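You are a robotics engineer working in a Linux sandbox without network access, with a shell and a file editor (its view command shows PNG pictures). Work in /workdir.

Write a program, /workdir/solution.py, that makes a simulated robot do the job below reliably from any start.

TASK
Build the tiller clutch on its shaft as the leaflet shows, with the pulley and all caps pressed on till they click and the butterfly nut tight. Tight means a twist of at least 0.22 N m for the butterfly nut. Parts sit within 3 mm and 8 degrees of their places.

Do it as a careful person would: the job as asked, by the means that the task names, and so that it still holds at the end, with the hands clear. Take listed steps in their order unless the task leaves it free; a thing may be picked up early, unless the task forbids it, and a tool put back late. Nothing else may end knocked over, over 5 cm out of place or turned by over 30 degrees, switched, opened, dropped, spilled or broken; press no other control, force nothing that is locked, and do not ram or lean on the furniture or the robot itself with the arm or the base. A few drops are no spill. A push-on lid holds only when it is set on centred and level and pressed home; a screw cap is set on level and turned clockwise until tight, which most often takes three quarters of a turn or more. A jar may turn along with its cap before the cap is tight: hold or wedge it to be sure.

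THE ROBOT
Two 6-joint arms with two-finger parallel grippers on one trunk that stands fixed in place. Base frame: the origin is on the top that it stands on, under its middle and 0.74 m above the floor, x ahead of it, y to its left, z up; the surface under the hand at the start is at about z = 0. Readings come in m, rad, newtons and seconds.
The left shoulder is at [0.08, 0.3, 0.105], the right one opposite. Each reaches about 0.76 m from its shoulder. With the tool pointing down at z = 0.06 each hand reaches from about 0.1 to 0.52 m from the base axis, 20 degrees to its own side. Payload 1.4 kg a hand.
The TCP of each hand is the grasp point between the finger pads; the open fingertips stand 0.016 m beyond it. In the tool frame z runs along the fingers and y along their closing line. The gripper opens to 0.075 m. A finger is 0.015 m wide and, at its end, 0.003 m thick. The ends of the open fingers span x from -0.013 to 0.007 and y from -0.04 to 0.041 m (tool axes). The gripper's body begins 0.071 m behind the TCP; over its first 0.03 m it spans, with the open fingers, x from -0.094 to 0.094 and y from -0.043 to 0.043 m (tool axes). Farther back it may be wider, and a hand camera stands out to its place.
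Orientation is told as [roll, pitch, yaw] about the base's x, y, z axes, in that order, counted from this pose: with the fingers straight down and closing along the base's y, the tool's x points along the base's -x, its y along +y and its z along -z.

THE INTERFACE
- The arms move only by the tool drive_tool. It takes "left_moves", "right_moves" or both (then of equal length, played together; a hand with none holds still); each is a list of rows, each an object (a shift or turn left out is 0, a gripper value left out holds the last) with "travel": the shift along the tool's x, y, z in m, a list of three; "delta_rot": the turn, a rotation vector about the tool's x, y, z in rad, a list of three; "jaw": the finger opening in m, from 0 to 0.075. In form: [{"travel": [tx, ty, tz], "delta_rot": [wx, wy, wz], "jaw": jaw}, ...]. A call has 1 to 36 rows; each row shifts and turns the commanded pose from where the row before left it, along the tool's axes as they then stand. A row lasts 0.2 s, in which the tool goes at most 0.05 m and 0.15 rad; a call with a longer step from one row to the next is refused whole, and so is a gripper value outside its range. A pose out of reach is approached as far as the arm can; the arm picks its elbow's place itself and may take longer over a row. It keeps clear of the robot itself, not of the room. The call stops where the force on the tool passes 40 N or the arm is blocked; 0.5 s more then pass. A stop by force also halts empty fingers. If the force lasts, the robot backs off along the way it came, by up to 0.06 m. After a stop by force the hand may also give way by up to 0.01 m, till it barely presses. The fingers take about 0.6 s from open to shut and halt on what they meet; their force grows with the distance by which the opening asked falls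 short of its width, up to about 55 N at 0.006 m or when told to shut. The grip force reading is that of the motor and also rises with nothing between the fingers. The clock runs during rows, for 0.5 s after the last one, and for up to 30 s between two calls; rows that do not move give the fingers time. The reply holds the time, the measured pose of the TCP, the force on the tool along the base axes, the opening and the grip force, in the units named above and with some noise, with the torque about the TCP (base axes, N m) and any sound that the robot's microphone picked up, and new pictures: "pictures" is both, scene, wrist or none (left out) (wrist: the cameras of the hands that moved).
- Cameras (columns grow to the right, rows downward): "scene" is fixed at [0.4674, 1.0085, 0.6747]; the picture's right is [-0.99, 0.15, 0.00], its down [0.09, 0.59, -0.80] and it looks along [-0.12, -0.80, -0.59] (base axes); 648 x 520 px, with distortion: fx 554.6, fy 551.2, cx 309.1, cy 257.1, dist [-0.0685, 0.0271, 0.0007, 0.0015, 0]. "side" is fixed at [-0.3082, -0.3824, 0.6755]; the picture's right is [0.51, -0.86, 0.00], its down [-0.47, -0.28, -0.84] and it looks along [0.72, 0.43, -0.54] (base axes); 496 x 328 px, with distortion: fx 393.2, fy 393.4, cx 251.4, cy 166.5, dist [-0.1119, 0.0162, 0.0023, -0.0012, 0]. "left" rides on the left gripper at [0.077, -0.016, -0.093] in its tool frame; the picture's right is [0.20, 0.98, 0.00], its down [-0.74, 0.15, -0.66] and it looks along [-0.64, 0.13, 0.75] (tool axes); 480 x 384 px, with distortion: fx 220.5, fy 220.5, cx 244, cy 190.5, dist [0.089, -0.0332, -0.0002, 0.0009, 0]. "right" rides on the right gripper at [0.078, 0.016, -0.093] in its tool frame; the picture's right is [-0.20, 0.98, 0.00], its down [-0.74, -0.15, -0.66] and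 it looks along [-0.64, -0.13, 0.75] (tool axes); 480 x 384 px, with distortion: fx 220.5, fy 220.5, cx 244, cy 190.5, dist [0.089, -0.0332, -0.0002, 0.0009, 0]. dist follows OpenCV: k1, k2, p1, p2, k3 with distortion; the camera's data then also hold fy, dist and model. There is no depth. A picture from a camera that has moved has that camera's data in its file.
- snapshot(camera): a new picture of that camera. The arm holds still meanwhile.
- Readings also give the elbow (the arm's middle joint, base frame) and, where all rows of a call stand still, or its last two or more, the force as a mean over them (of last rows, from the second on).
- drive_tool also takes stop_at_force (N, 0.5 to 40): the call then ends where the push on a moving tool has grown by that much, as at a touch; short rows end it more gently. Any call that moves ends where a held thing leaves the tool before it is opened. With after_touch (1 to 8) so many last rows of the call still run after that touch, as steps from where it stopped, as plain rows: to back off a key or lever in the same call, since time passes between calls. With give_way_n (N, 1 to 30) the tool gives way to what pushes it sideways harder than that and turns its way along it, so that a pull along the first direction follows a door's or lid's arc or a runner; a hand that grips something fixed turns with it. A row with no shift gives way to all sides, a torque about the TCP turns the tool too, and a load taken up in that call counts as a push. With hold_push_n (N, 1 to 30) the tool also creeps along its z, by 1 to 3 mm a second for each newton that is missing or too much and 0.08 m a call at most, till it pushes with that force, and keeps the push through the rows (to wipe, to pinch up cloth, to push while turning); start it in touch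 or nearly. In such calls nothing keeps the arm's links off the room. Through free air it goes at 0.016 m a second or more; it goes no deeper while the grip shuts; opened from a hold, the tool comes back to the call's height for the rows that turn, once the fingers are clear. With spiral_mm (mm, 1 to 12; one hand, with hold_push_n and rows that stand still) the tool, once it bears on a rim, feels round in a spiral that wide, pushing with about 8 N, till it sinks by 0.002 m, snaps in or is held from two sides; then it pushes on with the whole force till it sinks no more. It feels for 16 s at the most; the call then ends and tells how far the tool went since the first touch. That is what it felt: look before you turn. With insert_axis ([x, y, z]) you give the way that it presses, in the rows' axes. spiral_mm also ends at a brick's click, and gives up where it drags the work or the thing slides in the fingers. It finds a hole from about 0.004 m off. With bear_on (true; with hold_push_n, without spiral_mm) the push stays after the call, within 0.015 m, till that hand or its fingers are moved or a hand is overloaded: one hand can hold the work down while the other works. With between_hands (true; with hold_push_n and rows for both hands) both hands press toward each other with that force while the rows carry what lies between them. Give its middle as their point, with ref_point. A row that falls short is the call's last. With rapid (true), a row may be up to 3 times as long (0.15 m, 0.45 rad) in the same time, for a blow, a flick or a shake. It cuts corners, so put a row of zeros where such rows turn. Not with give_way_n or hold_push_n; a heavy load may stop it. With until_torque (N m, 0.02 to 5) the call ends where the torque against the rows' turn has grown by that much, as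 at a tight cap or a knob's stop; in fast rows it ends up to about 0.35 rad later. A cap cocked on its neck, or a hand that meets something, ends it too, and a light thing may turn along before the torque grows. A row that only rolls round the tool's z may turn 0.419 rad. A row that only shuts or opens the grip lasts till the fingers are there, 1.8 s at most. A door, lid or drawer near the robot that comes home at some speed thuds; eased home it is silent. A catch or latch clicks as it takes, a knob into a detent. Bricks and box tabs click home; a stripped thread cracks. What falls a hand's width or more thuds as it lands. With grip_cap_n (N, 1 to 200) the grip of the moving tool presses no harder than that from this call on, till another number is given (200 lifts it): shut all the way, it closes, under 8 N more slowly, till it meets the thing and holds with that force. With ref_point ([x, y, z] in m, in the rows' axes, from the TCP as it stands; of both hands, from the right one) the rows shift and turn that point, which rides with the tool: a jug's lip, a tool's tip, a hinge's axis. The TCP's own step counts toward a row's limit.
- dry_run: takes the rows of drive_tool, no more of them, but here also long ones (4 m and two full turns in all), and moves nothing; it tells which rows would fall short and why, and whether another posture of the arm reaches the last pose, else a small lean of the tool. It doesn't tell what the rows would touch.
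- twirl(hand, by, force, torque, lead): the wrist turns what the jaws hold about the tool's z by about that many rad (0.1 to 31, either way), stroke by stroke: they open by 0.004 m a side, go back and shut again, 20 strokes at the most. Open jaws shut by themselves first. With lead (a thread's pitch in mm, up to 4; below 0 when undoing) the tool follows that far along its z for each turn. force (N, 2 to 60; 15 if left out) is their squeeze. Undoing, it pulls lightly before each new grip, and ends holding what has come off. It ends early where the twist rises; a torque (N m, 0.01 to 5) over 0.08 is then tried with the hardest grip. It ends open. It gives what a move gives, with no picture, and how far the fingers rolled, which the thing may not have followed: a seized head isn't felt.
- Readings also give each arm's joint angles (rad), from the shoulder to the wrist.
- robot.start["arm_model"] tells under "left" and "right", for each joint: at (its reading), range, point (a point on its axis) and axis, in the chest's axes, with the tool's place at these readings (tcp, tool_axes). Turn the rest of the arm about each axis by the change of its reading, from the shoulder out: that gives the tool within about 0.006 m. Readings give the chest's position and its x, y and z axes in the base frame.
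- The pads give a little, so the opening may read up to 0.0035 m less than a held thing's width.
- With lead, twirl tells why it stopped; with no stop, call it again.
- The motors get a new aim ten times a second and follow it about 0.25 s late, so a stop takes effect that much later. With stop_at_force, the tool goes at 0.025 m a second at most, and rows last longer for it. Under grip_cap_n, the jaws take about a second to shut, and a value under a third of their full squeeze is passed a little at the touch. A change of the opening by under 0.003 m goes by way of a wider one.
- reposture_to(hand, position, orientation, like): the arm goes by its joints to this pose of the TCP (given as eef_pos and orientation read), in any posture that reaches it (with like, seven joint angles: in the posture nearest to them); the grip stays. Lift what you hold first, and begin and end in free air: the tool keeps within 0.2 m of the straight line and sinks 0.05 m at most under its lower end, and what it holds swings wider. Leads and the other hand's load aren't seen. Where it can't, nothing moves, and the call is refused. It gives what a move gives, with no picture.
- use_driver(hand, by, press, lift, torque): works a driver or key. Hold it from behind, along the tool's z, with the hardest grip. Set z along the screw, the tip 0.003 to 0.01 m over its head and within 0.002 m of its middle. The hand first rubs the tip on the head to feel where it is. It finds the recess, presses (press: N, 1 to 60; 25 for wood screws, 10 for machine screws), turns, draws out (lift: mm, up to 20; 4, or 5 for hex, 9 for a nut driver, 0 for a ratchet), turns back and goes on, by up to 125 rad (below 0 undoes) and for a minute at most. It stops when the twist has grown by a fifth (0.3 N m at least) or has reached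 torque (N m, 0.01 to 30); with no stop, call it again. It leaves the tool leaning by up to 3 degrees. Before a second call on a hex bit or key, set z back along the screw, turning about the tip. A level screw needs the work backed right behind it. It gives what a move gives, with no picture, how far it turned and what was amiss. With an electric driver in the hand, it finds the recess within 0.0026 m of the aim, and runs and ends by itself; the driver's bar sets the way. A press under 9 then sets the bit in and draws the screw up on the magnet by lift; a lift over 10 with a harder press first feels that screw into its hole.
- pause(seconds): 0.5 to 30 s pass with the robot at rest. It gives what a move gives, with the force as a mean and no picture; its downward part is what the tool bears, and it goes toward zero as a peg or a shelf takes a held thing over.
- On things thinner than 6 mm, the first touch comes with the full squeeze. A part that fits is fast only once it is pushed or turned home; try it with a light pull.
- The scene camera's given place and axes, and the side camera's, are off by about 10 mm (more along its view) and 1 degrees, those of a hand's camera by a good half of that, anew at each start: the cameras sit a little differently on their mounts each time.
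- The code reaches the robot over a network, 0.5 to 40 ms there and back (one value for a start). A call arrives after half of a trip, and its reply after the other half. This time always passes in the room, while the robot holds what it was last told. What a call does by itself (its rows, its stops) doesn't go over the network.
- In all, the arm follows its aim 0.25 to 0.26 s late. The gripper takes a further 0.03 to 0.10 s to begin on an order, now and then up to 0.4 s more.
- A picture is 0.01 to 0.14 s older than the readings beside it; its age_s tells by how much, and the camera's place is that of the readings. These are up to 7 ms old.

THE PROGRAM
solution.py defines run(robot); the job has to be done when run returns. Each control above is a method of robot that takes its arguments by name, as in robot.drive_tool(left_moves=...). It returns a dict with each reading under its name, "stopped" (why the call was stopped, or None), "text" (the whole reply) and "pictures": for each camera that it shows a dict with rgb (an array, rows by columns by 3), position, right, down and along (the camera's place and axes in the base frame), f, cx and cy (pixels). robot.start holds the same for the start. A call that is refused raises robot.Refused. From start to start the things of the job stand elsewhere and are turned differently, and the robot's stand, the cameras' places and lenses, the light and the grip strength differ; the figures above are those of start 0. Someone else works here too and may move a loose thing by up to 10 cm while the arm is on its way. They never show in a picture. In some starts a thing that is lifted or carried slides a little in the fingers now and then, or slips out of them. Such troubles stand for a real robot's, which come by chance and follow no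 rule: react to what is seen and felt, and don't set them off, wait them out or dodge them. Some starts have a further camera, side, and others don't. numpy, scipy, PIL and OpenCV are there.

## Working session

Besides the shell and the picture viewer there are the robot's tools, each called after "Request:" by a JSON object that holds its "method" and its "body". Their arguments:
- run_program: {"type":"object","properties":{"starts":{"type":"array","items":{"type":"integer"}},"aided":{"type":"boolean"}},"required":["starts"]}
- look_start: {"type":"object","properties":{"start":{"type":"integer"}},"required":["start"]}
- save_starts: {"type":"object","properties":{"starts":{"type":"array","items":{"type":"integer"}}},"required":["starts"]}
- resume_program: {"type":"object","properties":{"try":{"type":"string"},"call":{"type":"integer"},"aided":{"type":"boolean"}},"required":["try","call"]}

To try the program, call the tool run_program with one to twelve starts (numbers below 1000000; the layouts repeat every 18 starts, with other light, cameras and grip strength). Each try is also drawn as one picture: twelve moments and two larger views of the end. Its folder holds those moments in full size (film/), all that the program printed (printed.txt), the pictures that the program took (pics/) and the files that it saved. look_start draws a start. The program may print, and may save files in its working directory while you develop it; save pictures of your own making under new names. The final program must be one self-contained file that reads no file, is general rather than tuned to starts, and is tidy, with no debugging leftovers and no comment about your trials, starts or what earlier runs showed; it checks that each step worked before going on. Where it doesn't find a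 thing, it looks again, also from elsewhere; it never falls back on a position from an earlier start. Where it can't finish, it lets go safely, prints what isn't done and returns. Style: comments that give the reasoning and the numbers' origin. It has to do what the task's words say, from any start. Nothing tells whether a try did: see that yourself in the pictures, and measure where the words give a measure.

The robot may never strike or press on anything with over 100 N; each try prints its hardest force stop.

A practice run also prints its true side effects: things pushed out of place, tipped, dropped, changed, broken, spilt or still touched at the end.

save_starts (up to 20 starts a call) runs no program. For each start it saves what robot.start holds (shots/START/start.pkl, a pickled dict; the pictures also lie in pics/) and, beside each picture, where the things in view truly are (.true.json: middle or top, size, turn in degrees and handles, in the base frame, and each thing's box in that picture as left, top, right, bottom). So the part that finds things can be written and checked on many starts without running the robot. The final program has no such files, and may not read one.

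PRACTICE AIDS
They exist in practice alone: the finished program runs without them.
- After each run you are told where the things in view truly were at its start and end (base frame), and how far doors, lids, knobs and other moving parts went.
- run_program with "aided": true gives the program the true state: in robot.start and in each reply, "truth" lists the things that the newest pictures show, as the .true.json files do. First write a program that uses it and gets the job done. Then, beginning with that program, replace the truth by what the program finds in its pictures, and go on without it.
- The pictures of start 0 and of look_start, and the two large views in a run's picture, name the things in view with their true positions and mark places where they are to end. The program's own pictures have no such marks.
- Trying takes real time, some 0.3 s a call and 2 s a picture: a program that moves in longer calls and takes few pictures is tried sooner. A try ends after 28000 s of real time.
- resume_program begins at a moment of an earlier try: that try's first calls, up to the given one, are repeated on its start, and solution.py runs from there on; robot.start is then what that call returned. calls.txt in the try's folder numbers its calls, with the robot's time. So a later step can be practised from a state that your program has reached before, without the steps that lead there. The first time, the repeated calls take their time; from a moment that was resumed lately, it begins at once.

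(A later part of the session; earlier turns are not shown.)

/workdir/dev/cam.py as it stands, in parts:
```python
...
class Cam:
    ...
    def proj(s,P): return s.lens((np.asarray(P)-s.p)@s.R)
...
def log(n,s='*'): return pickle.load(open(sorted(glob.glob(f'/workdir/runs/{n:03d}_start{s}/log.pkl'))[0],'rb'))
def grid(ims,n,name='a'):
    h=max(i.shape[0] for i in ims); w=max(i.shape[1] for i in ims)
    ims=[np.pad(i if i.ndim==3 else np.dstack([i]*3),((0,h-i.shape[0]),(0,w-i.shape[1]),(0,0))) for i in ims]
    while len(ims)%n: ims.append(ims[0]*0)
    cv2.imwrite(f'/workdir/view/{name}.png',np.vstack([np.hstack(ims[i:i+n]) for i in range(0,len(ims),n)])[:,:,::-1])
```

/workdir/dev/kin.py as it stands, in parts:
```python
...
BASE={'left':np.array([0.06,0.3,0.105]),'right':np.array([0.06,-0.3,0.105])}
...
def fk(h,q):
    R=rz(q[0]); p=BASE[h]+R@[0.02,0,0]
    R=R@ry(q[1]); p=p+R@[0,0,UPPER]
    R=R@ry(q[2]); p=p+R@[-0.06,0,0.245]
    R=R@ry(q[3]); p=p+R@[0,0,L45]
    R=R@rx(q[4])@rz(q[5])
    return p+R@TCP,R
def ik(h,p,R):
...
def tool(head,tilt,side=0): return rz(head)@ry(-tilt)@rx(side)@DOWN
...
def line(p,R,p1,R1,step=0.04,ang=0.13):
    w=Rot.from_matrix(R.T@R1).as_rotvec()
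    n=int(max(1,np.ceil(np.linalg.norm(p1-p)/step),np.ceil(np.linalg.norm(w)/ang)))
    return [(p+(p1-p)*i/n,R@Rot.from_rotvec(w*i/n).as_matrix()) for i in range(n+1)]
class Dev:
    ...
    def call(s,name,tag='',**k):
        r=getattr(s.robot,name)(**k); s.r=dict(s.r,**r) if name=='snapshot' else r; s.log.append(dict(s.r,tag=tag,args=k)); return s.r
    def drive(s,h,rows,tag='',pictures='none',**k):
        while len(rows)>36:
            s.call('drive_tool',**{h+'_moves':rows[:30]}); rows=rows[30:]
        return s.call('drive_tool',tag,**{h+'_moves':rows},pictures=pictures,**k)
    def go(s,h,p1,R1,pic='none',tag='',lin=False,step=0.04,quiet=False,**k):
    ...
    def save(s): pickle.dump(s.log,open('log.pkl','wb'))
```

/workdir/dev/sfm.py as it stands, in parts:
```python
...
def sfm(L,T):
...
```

Request:
{"method": "run_program", "body": {"starts": [29], "aided": true}}

```text
start 29: the program ran to its end; ended at 279 s after 114 calls; force stops 0; side effects: none; picture: runs/008_start29/film.png
truly, at the start (base frame, m): clutch shoe middle [0.196, 0.214, 0.007], turned -21.0 degrees; clutch shoe middle [0.432, 0.045, 0.007], turned 177.0 degrees; clutch shoe middle [0.232, 0.436, 0.007], turned -96.0 degrees; thrust washer middle [0.398, 0.227, 0.023], turned -104.0 degrees; bearing sleeve middle [0.422, -0.181, 0.014], turned 136.0 degrees; clutch drum middle [0.309, -0.168, 0.025], turned -88.0 degrees; top washer middle [0.385, 0.173, 0.023], turned -104.0 degrees; pin cap middle [0.251, 0.325, 0.005], turned 177.0 degrees; pin cap middle [0.332, 0.314, 0.005], turned 143.0 degrees; pin cap middle [0.181, 0.136, 0.005], turned 150.0 degrees; belt pulley middle [0.424, -0.274, 0.009], turned -19.0 degrees; butterfly nut middle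 [0.211, -0.202, 0.011], turned 60.0 degrees; thread cap middle [0.219, -0.065, 0.007], turned 87.0 degrees; washer peg board middle [0.391, 0.2, 0.014], turned -104.0 degrees; clutch leaflet middle [0.594, 0.173, 0.133], turned -94.0 degrees
truly, at the end (base frame, m): clutch shoe middle [0.196, 0.214, 0.007], turned -21.0 degrees; clutch shoe middle [0.432, 0.045, 0.007], turned 177.0 degrees; clutch shoe middle [0.232, 0.436, 0.007], turned -96.0 degrees; thrust washer middle [0.398, 0.227, 0.023], turned -104.0 degrees; bearing sleeve middle [0.422, -0.181, 0.014], turned 136.0 degrees; clutch drum middle [0.309, -0.168, 0.025], turned -88.0 degrees; top washer middle [0.385, 0.173, 0.023], turned -104.0 degrees; pin cap middle [0.251, 0.325, 0.005], turned 177.0 degrees; pin cap middle [0.332, 0.314, 0.005], turned 143.0 degrees; pin cap middle [0.181, 0.136, 0.005], turned 150.0 degrees; belt pulley middle [0.424, -0.274, 0.009], turned -19.0 degrees; butterfly nut middle [0.211, -0.202, 0.011], turned 60.0 degrees; thread cap middle [0.219, -0.065, 0.007], turned 87.0 degrees; washer peg board middle [0.391, 0.2, 0.014], turned -104.0 degrees; clutch leaflet middle [0.594, 0.173, 0.133], turned -94.0 degrees
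go  [ 0.3116 -0.0519  0.3248] err [-0.0062  0.0009 -0.0028] None 12.3 [-0.5, 1.0, -1.2] []
```

```bash
cd /workdir/dev; python3 - <<'E'
from cam import *
L=log(8)
grid([cv2.resize(r['pictures']['left']['rgb'][::-1,::-1][170:,120:360],None,fx=2,fy=2,interpolation=cv2.INTER_CUBIC) for r in L if r['tag']=='hand'],4)
ims=[]
for r in L:
    if r['tag'] in ('sleeve','drum','pulley','nut','thread','shoe','thrust','pin cap'):
        c=Cam(list(r['pictures'].values())[0]); t=[t for t in L[0]['truth'] if r['tag'] in t['name']][0]
        s=int(np.clip(max(t['size'])*2200+25,60,170)); ims.append(cv2.resize(cv2.getRectSubPix(c.rgb,(s,s),tuple(c.proj(t['centre'])))[::-1,::-1],(180,180),interpolation=cv2.INTER_CUBIC))
grid(ims,10,'b')
E
```

```text
(no output)
```

View /workdir/view/a.png

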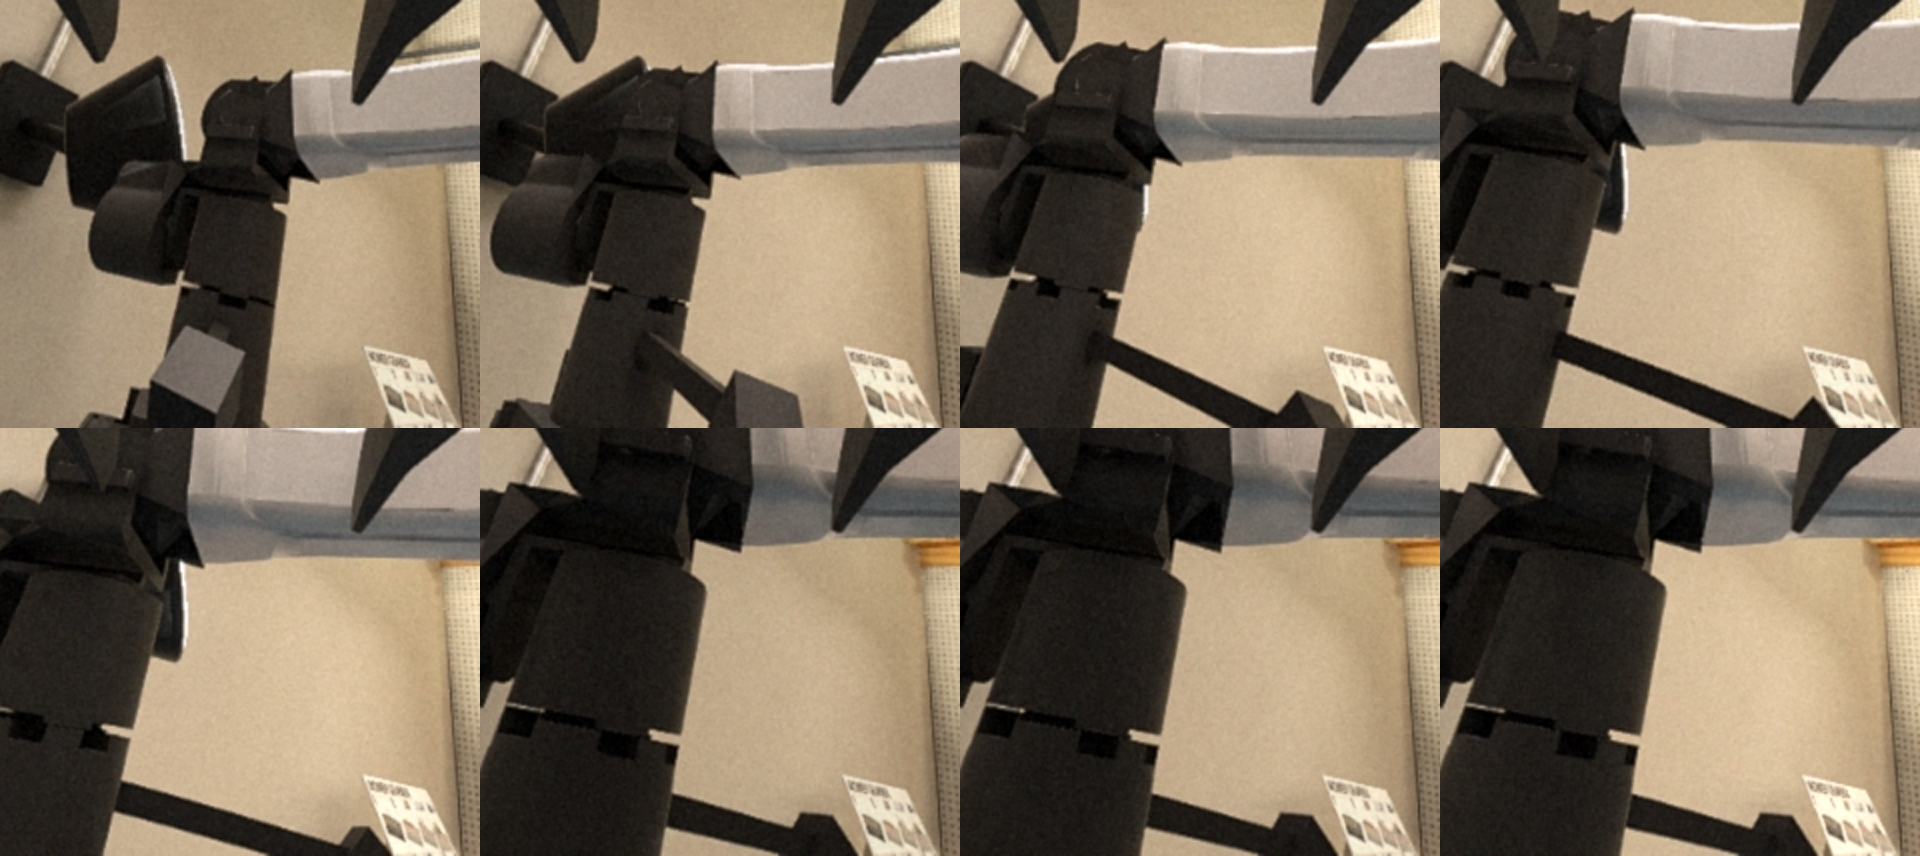

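View /workdir/view/b.png

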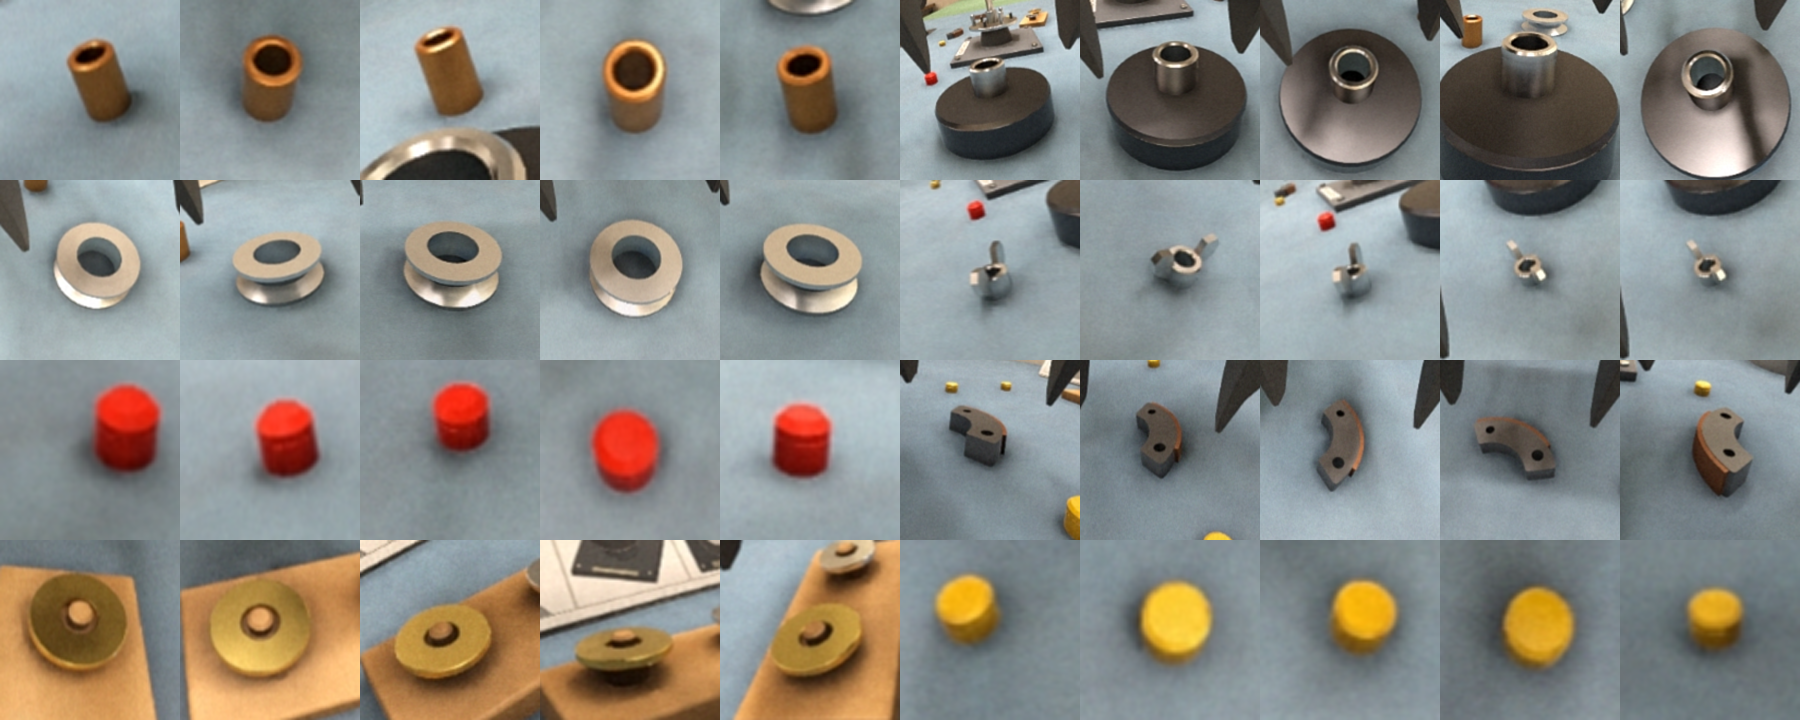

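```bash
cd /workdir; cat > solution.py <<'E'
import sys; sys.path.insert(0,'/workdir/dev')
from kin import *
def run(robot):
    D=Dev(robot)
    park={'left':np.array([0.5,-0.5,1.8,1.3,0,0]),'right':np.array([-0.3,-0.5,1.8,1.3,0,0])}
    D.go('right',[0.28,-0.25,0.12],tool(0.25,0),quiet=True)
    for h in park: D.go(h,*fk(h,park[h]),quiet=True)
    pc=np.array([0.077,-0.016,-0.093]); R=tool(-1.25,1.15)
    D.go('left',np.array([0.19,0.03,0.17])-R@pc,R,quiet=True)
    for hd in (-1.1,-0.3,0.45,1.2,2.0):
      for j in (0.075,0.02):
        D.go('right',np.array([0.28,-0.18,0.13])+tool(hd,0)@[0.02,0,0],tool(hd,0),quiet=True)
        D.drive('right',[{'jaw':j},{},{}])
        D.call('snapshot','hand',camera='left')
    D.save()
E
```

```text
(no output)
```

Request:
{"method": "run_program", "body": {"starts": [29], "aided": true}}

```text
start 29: the program ran to its end; ended at 46 s after 34 calls; force stops 0; side effects: none; picture: runs/009_start29/film.png
truly, at the start (base frame, m): clutch shoe middle [0.196, 0.214, 0.007], turned -21.0 degrees; clutch shoe middle [0.432, 0.045, 0.007], turned 177.0 degrees; clutch shoe middle [0.232, 0.436, 0.007], turned -96.0 degrees; thrust washer middle [0.398, 0.227, 0.023], turned -104.0 degrees; bearing sleeve middle [0.422, -0.181, 0.014], turned 136.0 degrees; clutch drum middle [0.309, -0.168, 0.025], turned -88.0 degrees; top washer middle [0.385, 0.173, 0.023], turned -104.0 degrees; pin cap middle [0.251, 0.325, 0.005], turned 177.0 degrees; pin cap middle [0.332, 0.314, 0.005], turned 143.0 degrees; pin cap middle [0.181, 0.136, 0.005], turned 150.0 degrees; belt pulley middle [0.424, -0.274, 0.009], turned -19.0 degrees; butterfly nut middle [0.211, -0.202, 0.011], turned 60.0 degrees; thread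 cap middle [0.219, -0.065, 0.007], turned 87.0 degrees; washer peg board middle [0.391, 0.2, 0.014], turned -104.0 degrees; clutch leaflet middle [0.594, 0.173, 0.133], turned -94.0 degrees
truly, at the end (base frame, m): clutch shoe middle [0.196, 0.214, 0.007], turned -21.0 degrees; clutch shoe middle [0.432, 0.045, 0.007], turned 177.0 degrees; clutch shoe middle [0.232, 0.436, 0.007], turned -96.0 degrees; thrust washer middle [0.398, 0.227, 0.023], turned -104.0 degrees; bearing sleeve middle [0.422, -0.181, 0.014], turned 136.0 degrees; clutch drum middle [0.269, -0.258, 0.025], turned -90.0 degrees; top washer middle [0.385, 0.173, 0.023], turned -104.0 degrees; pin cap middle [0.251, 0.325, 0.005], turned 177.0 degrees; pin cap middle [0.332, 0.314, 0.005], turned 143.0 degrees; pin cap middle [0.181, 0.136, 0.005], turned 150.0 degrees; belt pulley middle [0.424, -0.274, 0.009], turned -19.0 degrees; butterfly nut middle [0.211, -0.202, 0.011], turned 60.0 degrees; thread cap middle [0.219, -0.065, 0.007], turned 87.0 degrees; washer peg board middle [0.391, 0.2, 0.014], turned -104.0 degrees
```

```bash
cd /workdir/dev; python3 - <<'E'
from cam import *
L=log(9)
grid([cv2.resize((255*(r['pictures']['left']['rgb'][::-1,::-1][170:,130:370]/255)**0.6).astype(np.uint8),None,fx=1.6,fy=1.6,interpolation=cv2.INTER_CUBIC) for r in [r for r in L if r['tag']=='hand'][::2]+[r for r in L if r['tag']=='hand'][1::2]],5)
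L=[r for r in log(7,29) if r['tag']=='jaw']
print([(r['right_opening'],r['left_opening']) for r in L])
grid([cv2.resize((255*(list(r['pictures'].values())[0]['rgb'][::-1,::-1][:260]/255)**0.6).astype(np.uint8),None,fx=1.33,fy=1.33,interpolation=cv2.INTER_CUBIC) for r in [L[i] for i in (0,3,6,8,12,14)]],3,'b')
E
```

```text
[(0.075, 0.075), (0.06, 0.075), (0.045, 0.075), (0.03, 0.075), (0.015, 0.075), (0.004, 0.075), (0.0, 0.075), (0.075, 0.075), (0.075, 0.075), (0.075, 0.06), (0.075, 0.045), (0.075, 0.03), (0.075, 0.015), (0.075, 0.004), (0.075, 0.0), (0.075, 0.075)]
```

View /workdir/view/a.png

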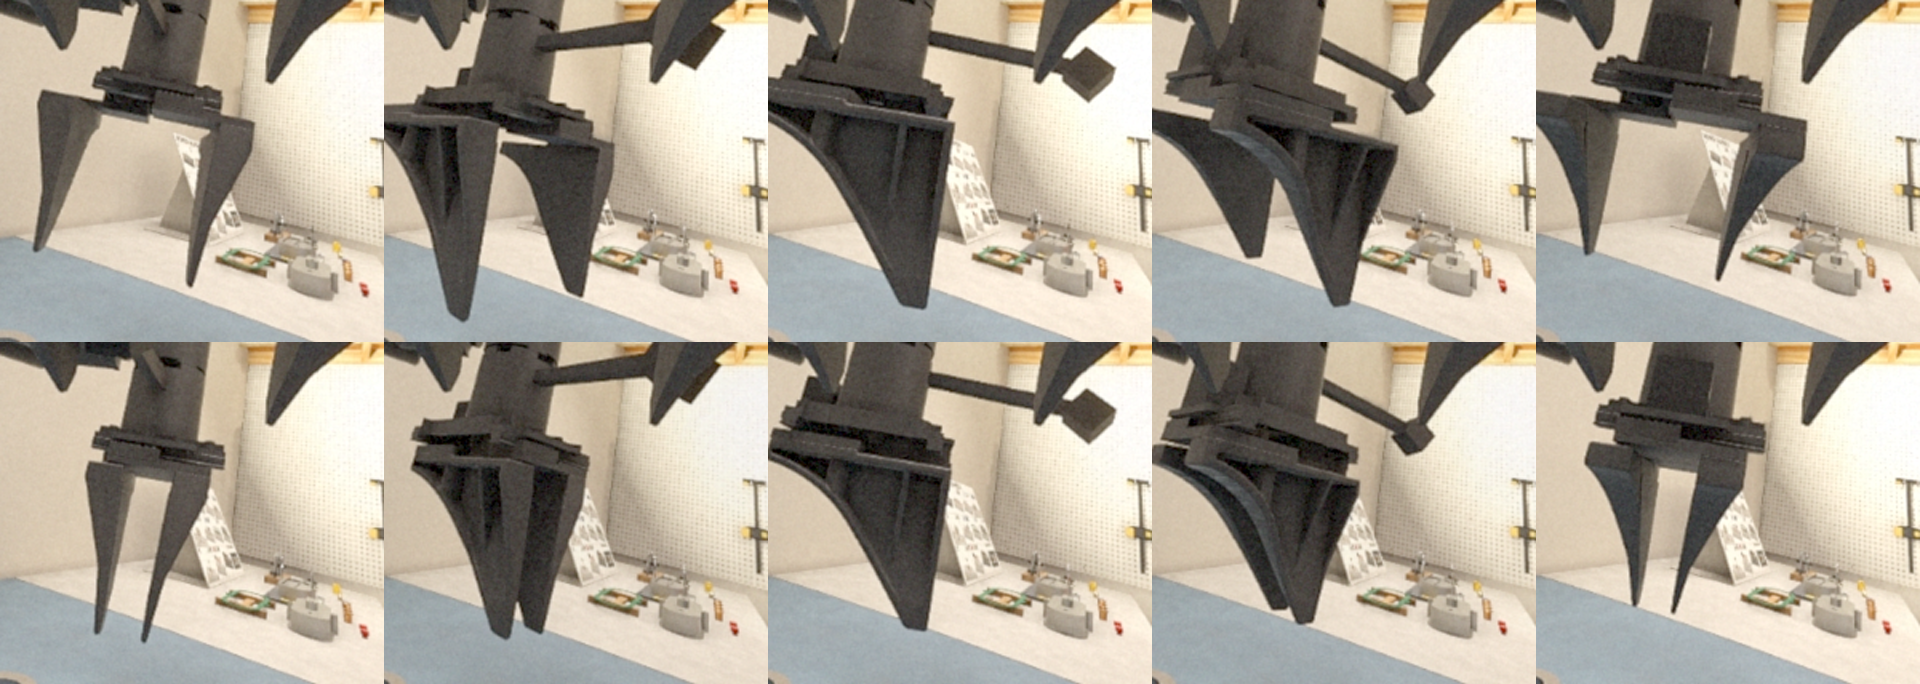

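View /workdir/view/b.png

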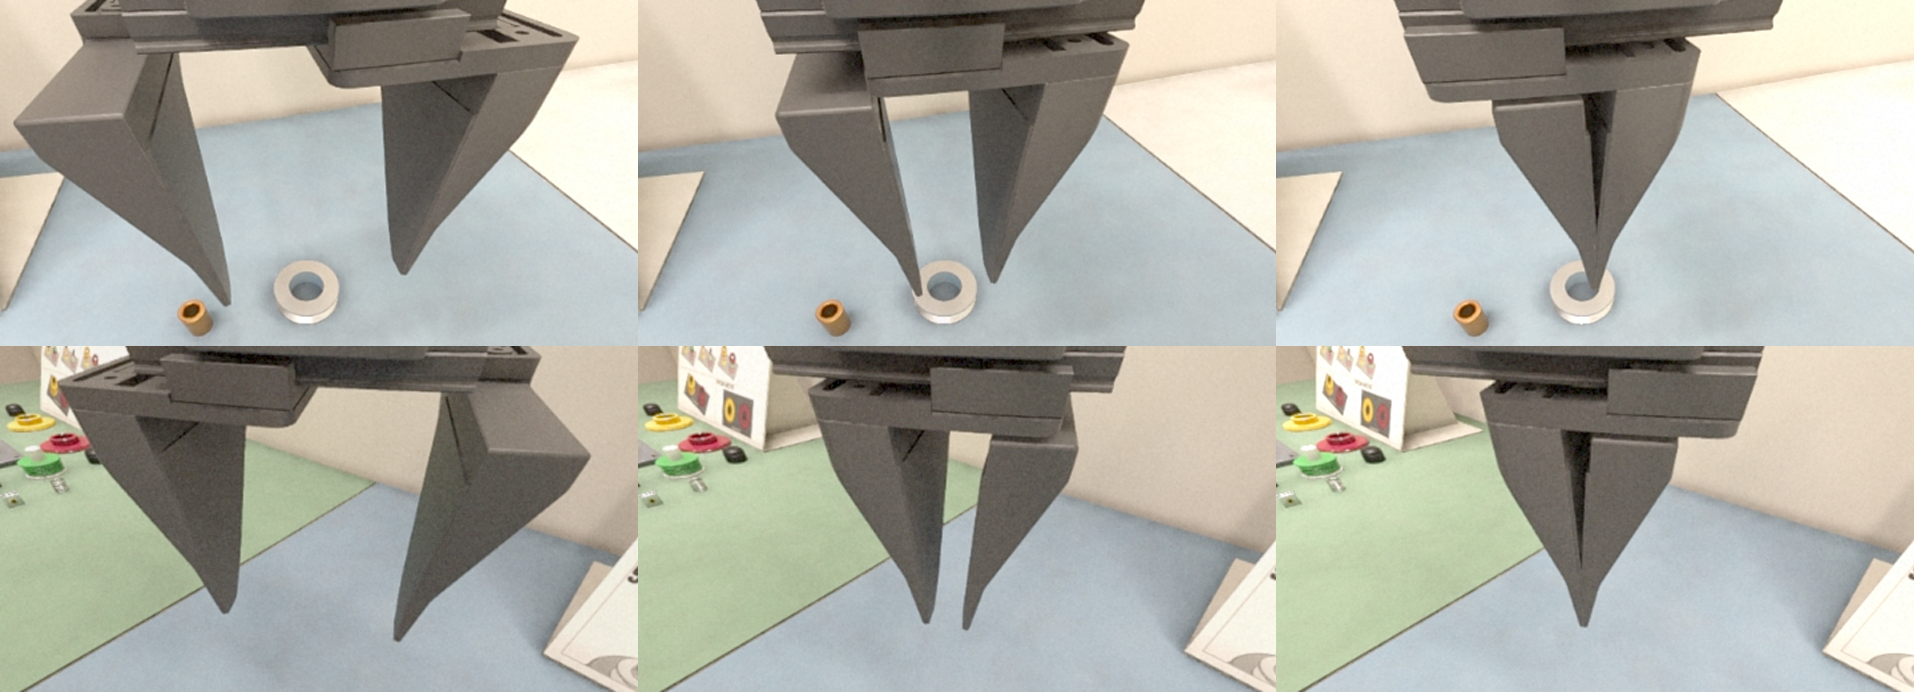

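```bash
cd /workdir/dev; cat > sfm2.py <<'E'
from sfm import *
L=[r for r in log(7,29) if r['tag']=='fix']+[r for r in log(8) if r['tag'] in ('fix','sleeve','drum','pulley','nut','thread','shoe','thrust','pin cap')]
S=sfm(L,log(7,29)[0]['truth']); S['L']=L; pickle.dump(S,open('sfm29b.pkl','wb'))
print(S['cnt'][72:])
E
python3 sfm2.py; python3 - <<'E'
from cam import *
S=pickle.load(open('sfm29b.pkl','rb')); L=S['L']; ims=[]
F=np.array([0.3044,0.0496,0])
for i in range(72,96):
    if S['cnt'][i]<30: continue
    c=Cam(list(L[i]['pictures'].values())[0],S['P'][i],S['R'][i]); d=c.p-F; el=np.arctan2(d[2]-0.08,np.hypot(*d[:2])); d[2]=0; d/=np.linalg.norm(d); e=np.cross([0,0,1],d)
    Z,U=np.meshgrid(np.arange(0.14,0.02,-0.0002),np.arange(-0.048,0.048,0.0002),indexing='ij')
    uv=c.proj(F+U[...,None]*e+Z[...,None]*[0,0,1]).astype(np.float32); im=cv2.remap(c.rgb,uv[...,0],uv[...,1],cv2.INTER_CUBIC)
    for z in range(30,140,10): y=(140-z)*5; cv2.line(im,(236,y),(244,y),(255,0,0),1); cv2.putText(im,str(z),(2,y+4),0,0.4,(255,0,0),1)
    for u in range(-40,41,5): cv2.line(im,(240+u*5,0),(240+u*5,8),(255,0,0),1)
    ims.append((el,im))
ims.sort(key=lambda t:t[0]); print([round(np.degrees(e)) for e,_ in ims])
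grid([ims[k][1] for k in (0,1,2,4)],4)
E
```

```text
pts 1142 obs 8285 med 0.32429725074825955 per cam [ 0.   0.  46.5] known err [ 0.0847 -0.0109  0.0021 -0.0524  0.0206 -0.001  -0.0534 -0.0118 -0.0022  0.0211  0.0022  0.0011]
[ 49  41  59  62  67  51  36  47  66  41  60  46   3   3  19   0   0   2   3   0   0   0   0   0   0   0   0   1   2   2   0   0   2   4   6   3   9  94  57  50 100  62
  63  47  82  60  20   8  13   6   0   0  10   0  15  16  49  70  14   0   0   4   0   6]
[36, 43, 44, 45, 47, 47, 50, 55, 55, 59, 62, 65]/workdir/dev/sfm.py:35: RuntimeWarning: invalid value encountered in divide
  n=np.cross(t,a); n/=np.linalg.norm(n,axis=1,keepdims=True)
```

View /workdir/view/a.png

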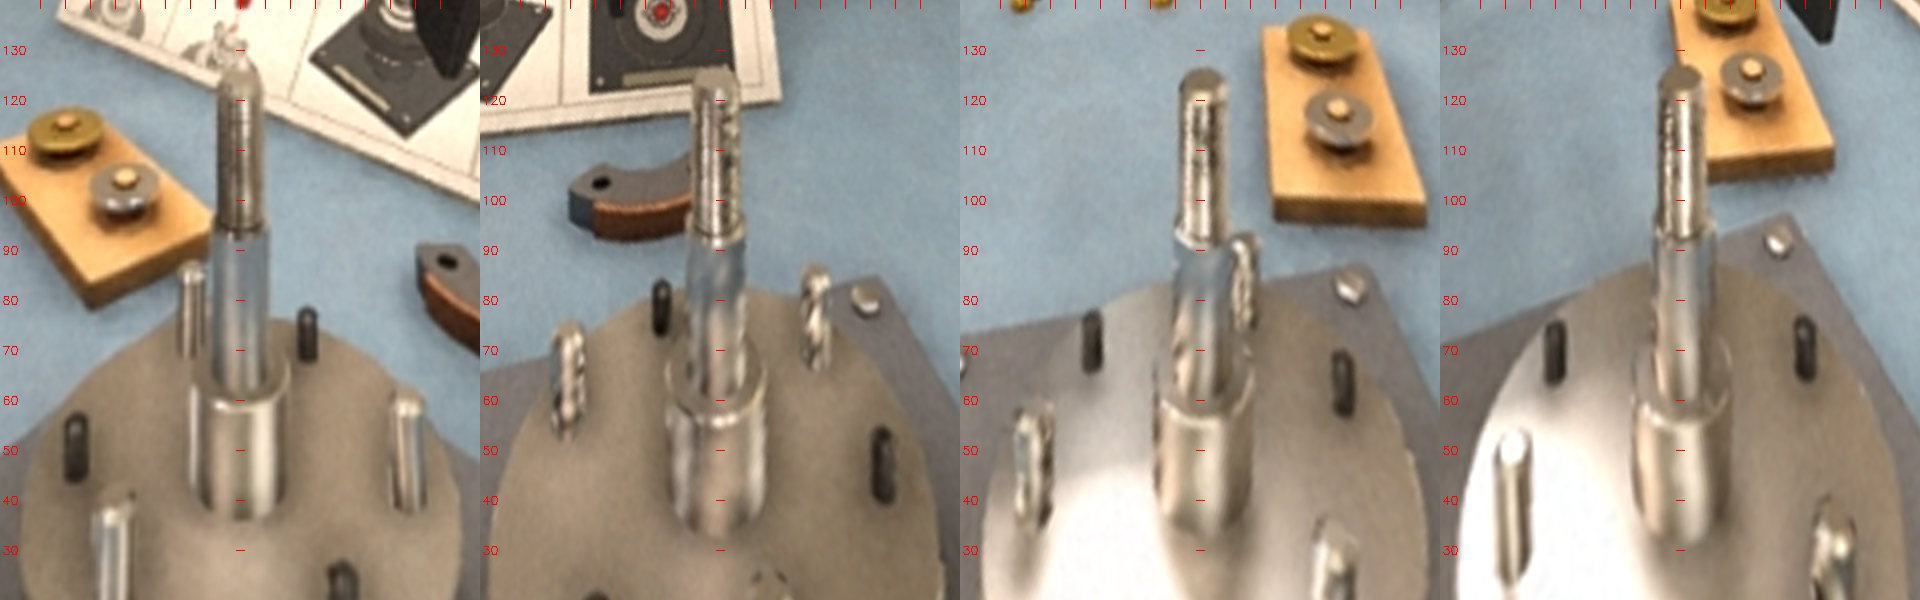

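```bash
cd /workdir/dev; cat > edge.py <<'E'
from cam import *
from kin import rx,ry,rz
def unit(v): return v/np.maximum(np.linalg.norm(v,axis=-1,keepdims=True),1e-12)
ANY,TABLE,BRIGHT,DARK=0,1,2,3
def seg(a,b,kind=ANY,step=0.002,trim=0.001,tag=0):
    a=np.array(a,float);b=np.array(b,float); n=np.linalg.norm(b-a); k=max(1,int(n/step)) if step<1 else step
    t=(b-a)/n; P=a+t*(trim+(n-2*trim)*(np.arange(k)[:,None]+.5)/k)
    return np.c_[P,np.tile(t,(k,1)),np.full(k,kind),np.full(k,tag)]
def ring(x,y,r,z,kind=ANY,n=24,a0=0,a1=2*np.pi,tag=0):
    a=a0+(a1-a0)*(np.arange(n)+.5)/n
    return np.c_[x+r*np.cos(a),y+r*np.sin(a),np.full(n,z),-np.sin(a),np.cos(a),np.zeros(n),np.full(n,kind),np.full(n,tag)]
def flanks(eye,x,y,r,z0,z1,kind=ANY,n=6,tag=0):
    d=eye[:2]-[x,y]; a=np.arctan2(d[1],d[0]); b=np.arccos(min(1,r/np.linalg.norm(d)))
    A=np.array([x+r*np.cos(a+b),y+r*np.sin(a+b)]); B=np.array([x+r*np.cos(a-b),y+r*np.sin(a-b)])
    return np.r_[seg([*A,z0],[*A,z1],kind,n,0,tag),seg([*B,z1],[*B,z0],kind,n,0,tag)]
def hidden(eye,P,posts,grow=-0.0003):
    posts=np.asarray(posts); d=eye-P
    t0=np.clip((posts[:,3]-P[:,2:3])/d[:,2:3],0,1); t1=np.clip((posts[:,4]-0.0003-P[:,2:3])/d[:,2:3],0,1)
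    o=posts[None,:,:2]-P[:,None,:2]; t=np.clip((o*d[:,None,:2]).sum(2)/(d[:,:2]**2).sum(1)[:,None],t0,t1)
    return ((t1>t0)&(np.linalg.norm(o-t[...,None]*d[:,None,:2],axis=2)<posts[:,2]+grow)).any(1)
OPP=np.array([[.3,.5,.2],[-.7,0,.7],[-.35,.7,-.35]],np.float32)
def prep(rgb): return cv2.GaussianBlur(rgb.astype(np.float32),(0,0),0.6)@OPP.T
def sample(img,uv): 
    uv=uv.astype(np.float32); return cv2.remap(img,uv[...,0],uv[...,1],cv2.INTER_CUBIC,borderMode=cv2.BORDER_REPLICATE)
def normals(c,E):
    uv=c.proj(E[:,:3]); t=unit(c.proj(E[:,:3]+1e-4*E[:,3:6])-uv); return uv,np.c_[-t[:,1],t[:,0]]
def match(img,uv,n,kind,reach):
    s=np.arange(-reach-1,reach+1.01,0.5); t=np.c_[n[:,1],-n[:,0]]
    p=sum(sample(img,uv[:,None]+s[None,:,None]*n[:,None]+k*t[:,None]) for k in (-.7,.7))/2
    g=p[:,2:]-p[:,:-2]; s=s[1:-1]; m=np.linalg.norm(g,axis=2)
    k=kind[:,None]; m=np.where(k==BRIGHT,-g[...,0],np.where(k==DARK,g[...,0],m))
    pk=(m[:,1:-1]>=m[:,:-2])&(m[:,1:-1]>m[:,2:])&((k!=TABLE)|(g[:,1:-1,1]>0.5))
    sc=np.where(pk,np.minimum(m[:,1:-1],40),0)*np.exp(-0.5*(s[1:-1]/(0.7*reach))**2); j=sc.argmax(1)+1; i=np.arange(len(j))
    a,b,c=m[i,j-1],m[i,j],m[i,j+1]; off=s[j]+0.25*(a-c)/np.minimum(a-2*b+c,-1e-6)
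    ok=(sc.max(1)>0)&(b>3)
    return np.where(ok,off,0),np.where(ok,b*b/(b*b+100),0)
def inside(mask,uv):
    u=np.round(uv).astype(int); ok=(u[:,0]>2)&(u[:,1]>2)&(u[:,0]<mask.shape[1]-3)&(u[:,1]<mask.shape[0]-3)
    ok[ok]=mask[u[ok,1],u[ok,0]]>0; return ok
def fitcam(c,img,mask,model,sp,sr,reaches=(8,5,3,2,2)):
    p0,R0=c.p.copy(),c.R.copy(); x=np.zeros(6); W=np.diag([sp**-2]*3+[sr**-2]*3)
    for reach in reaches:
        E=model(c.p); uv,n=normals(c,E); ok=inside(mask,uv); E,uv,n=E[ok],uv[ok],n[ok]
        if len(E)<10: return None
        off,w=match(img,uv,n,E[:,6],reach); P=E[:,:3]
        J=np.stack([((c.proj(P-1e-6*v)-uv)*n).sum(1)/1e-6 for v in list(np.eye(3))+[np.cross(e,P-c.p) for e in np.eye(3)]],1)
        d=np.zeros(6)
        for s in (reach,reach/2,reach/4,reach/5):
            ww=w/(1+((off-J@d)/s)**2); H=(J.T*ww)@J; d=np.linalg.solve(H+W,J.T@(ww*off)-W@x)
        x+=d; c.p=p0+x[:3]; c.R=Rot.from_rotvec(x[3:]).as_matrix()@R0
    return dict(E=E,q=uv+off[:,None]*n,n=n,w=ww,res=off-J@d,H=H,J=J,ok=ok)
def draw(c,E,z=3,pad=12,col=(255,0,0),flip=True):
    uv=c.proj(E[:,:3]); lo=np.clip(uv.min(0)-pad,0,[479,383]).astype(int); hi=np.clip(uv.max(0)+pad,1,c.rgb.shape[1::-1]).astype(int)
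    im=cv2.resize(c.rgb[lo[1]:hi[1],lo[0]:hi[0]],None,fx=z,fy=z,interpolation=cv2.INTER_CUBIC)
    for u in (uv-lo+.5)*z-.5: cv2.circle(im,tuple(np.round(u*8).astype(int)),5,col,-1,cv2.LINE_AA,3)
    return im[::-1,::-1] if flip else im
E
cat > fixfit.py <<'E'
from edge import *
from kin import *
from scipy.optimize import least_squares
G=dict(px=.07,py=.075,pz=.0095,bx=.07,by=.075,lx0=-.0665,lx1=-.0545,ly=.042,lz=.0103,rr=.043,rz=.0455,rb=.040,cr=.01,cz=.066,sr=.006,sz=.097,tr=.005,tz=.124,tt=.004,
       ar=.032,aa=np.pi,az=.065,aw=.0035,gr=.032,ga=np.radians(250),gz=.056,gw=.0023,gt=.0018,at=.003)
def model(eye,G=G,vis=True):
    g=type('G',(),G); E=[]
    c=np.array([[1,1],[-1,1],[-1,-1],[1,-1],[1,1]])
    for a,b in zip(c,c[1:]):
        o=(a+b)/2; facing=o@eye[:2]>abs(o@[g.px,g.py]); z=0 if facing else g.pz; s=[g.bx,g.by] if facing else [g.px,g.py]
        E.append(seg([*(a*s),z],[*(b*s),z],TABLE,36,.004,1+facing))
        l=lambda a:[g.lx1 if a[0]>0 else g.lx0,a[1]*g.ly,g.lz]
        E.append(seg(l(a),l(b),BRIGHT,30 if o[0] else 5,.001,3))
    az=np.arctan2(eye[1],eye[0]); b=np.arccos(min(1,g.rr/np.hypot(*eye[:2])))
    E.append(ring(0,0,g.rr,g.rz,ANY,50,az+b,az+2*np.pi-b,4)); E.append(ring(0,0,g.rr,g.rb,ANY,20,az-b,az+b,5))
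    posts=[(0,0,.03,.01,g.rb),(0,0,g.rr,g.rb,g.rz),(0,0,g.cr,g.rz,g.cz),(0,0,g.sr,g.cz,g.sz),(0,0,g.tr,g.sz,g.tz)]
    for k,p in enumerate(posts[2:]): E.append(flanks(eye,*p[:4],p[4]-.002,ANY,12,6+k))
    E.append(ring(0,0,g.tt,g.tz,ANY,8,az+2,az+2*np.pi-2,9)); E.append(ring(0,0,g.cr,g.cz,ANY,16,az+1.6,az+2*np.pi-1.6,10)); E.append(ring(0,0,g.cr,g.rz,ANY,10,az-1.4,az+1.4,11))
    for k in range(3):
        for r,a,z,w,wt,kind,tag in ((g.ar,g.aa,g.az,g.aw,g.at,ANY,12),(g.gr,g.ga,g.gz,g.gw,g.gt,DARK,14)):
            x,y=r*np.cos(a+k*2*np.pi/3),r*np.sin(a+k*2*np.pi/3); posts.append((x,y,w,g.rz,z)); az=np.arctan2(eye[1]-y,eye[0]-x)
            E.append(flanks(eye,x,y,w,g.rz+.001,z-.0015,kind,7,tag)); E.append(ring(x,y,wt,z,kind,4,az+2.1,az+2*np.pi-2.1,tag+1))
    E=np.concatenate(E); v=~hidden(eye,E[:,:3],posts)
    E=np.c_[E,np.arange(len(E))]
    return E[v] if vis else E
MOUNT={'right':(np.array([.0775,.016,-.0938]),Rot.from_rotvec([-.515,-.6325,1.6886]).as_matrix()),'left':(np.array([.0775,-.016,-.093]),Rot.from_rotvec([-.6003,-.488,1.3028]).as_matrix())}
def campose(h,q,x):
    p,R=fk(h,q+x[:6]); B=Rot.from_rotvec([x[15],x[16],0]).as_matrix(); p=B@(p-BASE[h])+BASE[h]+x[12:15]; R=B@R
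    return p+R@(MOUNT[h][0]+x[6:9]),R@Rot.from_rotvec(x[9:12]).as_matrix()@MOUNT[h][1]
F=np.array([0.3044,0.0496,0])
if __name__=='__main__':
    V=[]
    for s,name in ((29,'sfm29b.pkl'),(11,'sfm11.pkl')):
        S=pickle.load(open(name,'rb')); L=S.get('L') or [r for r in log(7,11) if r['tag']=='fix']
        for h in ('right','left'):
            I=[i for i,k in enumerate(S['hs']) if k==h and S['cnt'][i]>40]
            def res(x):
                o=[]
                for i in I:
                    p,R=campose(h,ik(h,*S['tp'][i]),x); o.append(np.r_[(S['P'][i]-p)*1000,Rot.from_matrix(S['R'][i]@R.T).as_rotvec()*200])
                return np.r_[np.ravel(o),x[:6]*10,x[6:9]*100,x[9:12]*50,x[12:]*100]
            x=least_squares(res,np.zeros(17),loss='cauchy',f_scale=2).x
            m=np.percentile([L[i]['pictures'][h]['rgb'].mean(2) for i in I],70,axis=0)>105
            m=cv2.erode(cv2.morphologyEx(m.astype(np.uint8),cv2.MORPH_OPEN,np.ones((25,25))),np.ones((9,9)))
            for i,k in enumerate(S['hs']):
                if k==h:
                    q=ik(h,*S['tp'][i]); p,R=campose(h,q,x); c=Cam(L[i]['pictures'][h],p-F,R)
                    V.append(dict(s=s,h=h,q=q,c=c,m=m,img=prep(c.rgb),tag=L[i]['tag'],r={k:v for k,v in L[i].items() if k!='pictures'},nom=S['nom'][i]))
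    keys=[k for k in G if k not in ('lz','bx','by','tt','gt','at')]
    for it in range(6):
        A=np.zeros((len(keys),)*2); b=np.zeros(len(keys)); allr=[]
        for v in V:
            if v['tag']!='fix': continue
            c=v['c']; f=v['f']=fitcam(c,v['img'],v['m'],model,.003,.01,(5,3,2) if it<3 else (2,2)); idx=f['E'][:,8].astype(int)
            r=lambda G:((f['q']-c.proj(model(c.p,G,False)[idx,:3]))*f['n']).sum(1)
            r0=r(G); JG=np.stack([(r0-r({**G,k:G[k]+1e-6}))/1e-6 for k in keys],1); w=f['w']
            B=(JG.T*w)@f['J']; Hi=np.linalg.inv(f['H']+np.eye(6)*100)
            A+=(JG.T*w)@JG-B@Hi@B.T; b+=JG.T@(w*r0)-B@Hi@f['J'].T@(w*r0); allr.append(np.c_[f['E'][:,7],r0,w])
        d=np.linalg.solve(A+np.diag([1e2 if k in('aa','ga') else 1e5 for k in keys]),b)
        for k,x in zip(keys,d): G[k]+=1.5*x
    print({k:round(float(np.degrees(v) if k in('aa','ga') else v*1000),2) for k,v in G.items()})
    a=np.concatenate(allr)
    print([(t,round(float(np.median(a[(a[:,0]==t)&(a[:,2]>0),1])),2),round(float(np.median(np.abs(a[(a[:,0]==t)&(a[:,2]>0),1]))),2),round(float(a[a[:,0]==t,2].mean()),2)) for t in range(1,16)])
    pickle.dump((G,V),open('fix.pkl','wb'))
    U=[v for v in V if v['tag']=='fix']
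    grid([draw(v['c'],v['f']['E'],2.5) for v in (U[37],U[41],U[86])],3)
E
time python3 fixfit.py
```

```text
{'px': 70.74, 'py': 75.81, 'pz': 8.15, 'bx': 70.0, 'by': 75.0, 'lx0': -67.98, 'lx1': -55.29, 'ly': 42.5, 'lz': 10.3, 'rr': 42.86, 'rz': 44.65, 'rb': 39.77, 'cr': 9.94, 'cz': 65.38, 'sr': 5.87, 'sz': 96.35, 'tr': 4.8, 'tz': 124.11, 'tt': 4.0, 'ar': 33.27, 'aa': 180.09, 'az': 63.81, 'aw': 3.19, 'gr': 33.3, 'ga': 249.97, 'gz': 55.02, 'gw': 2.28, 'gt': 1.8, 'at': 3.0}
[(1, 0.01, 0.15, 0.49), (2, 0.03, 0.2, 0.52), (3, 0.01, 0.14, 0.76), (4, 0.02, 0.21, 0.47), (5, -0.1, 0.37, 0.48), (6, -0.04, 0.47, 0.33), (7, -0.02, 0.39, 0.4), (8, 0.0, 0.3, 0.48), (9, 0.0, 0.22, 0.54), (10, -0.08, 0.55, 0.2), (11, 0.05, 0.37, 0.33), (12, -0.02, 0.51, 0.34), (13, -0.06, 0.52, 0.27), (14, -0.0, 0.15, 0.7), (15, -0.01, 0.2, 0.61)]
real	0m52.034s
user	0m50.488s
sys	0m1.573s
```

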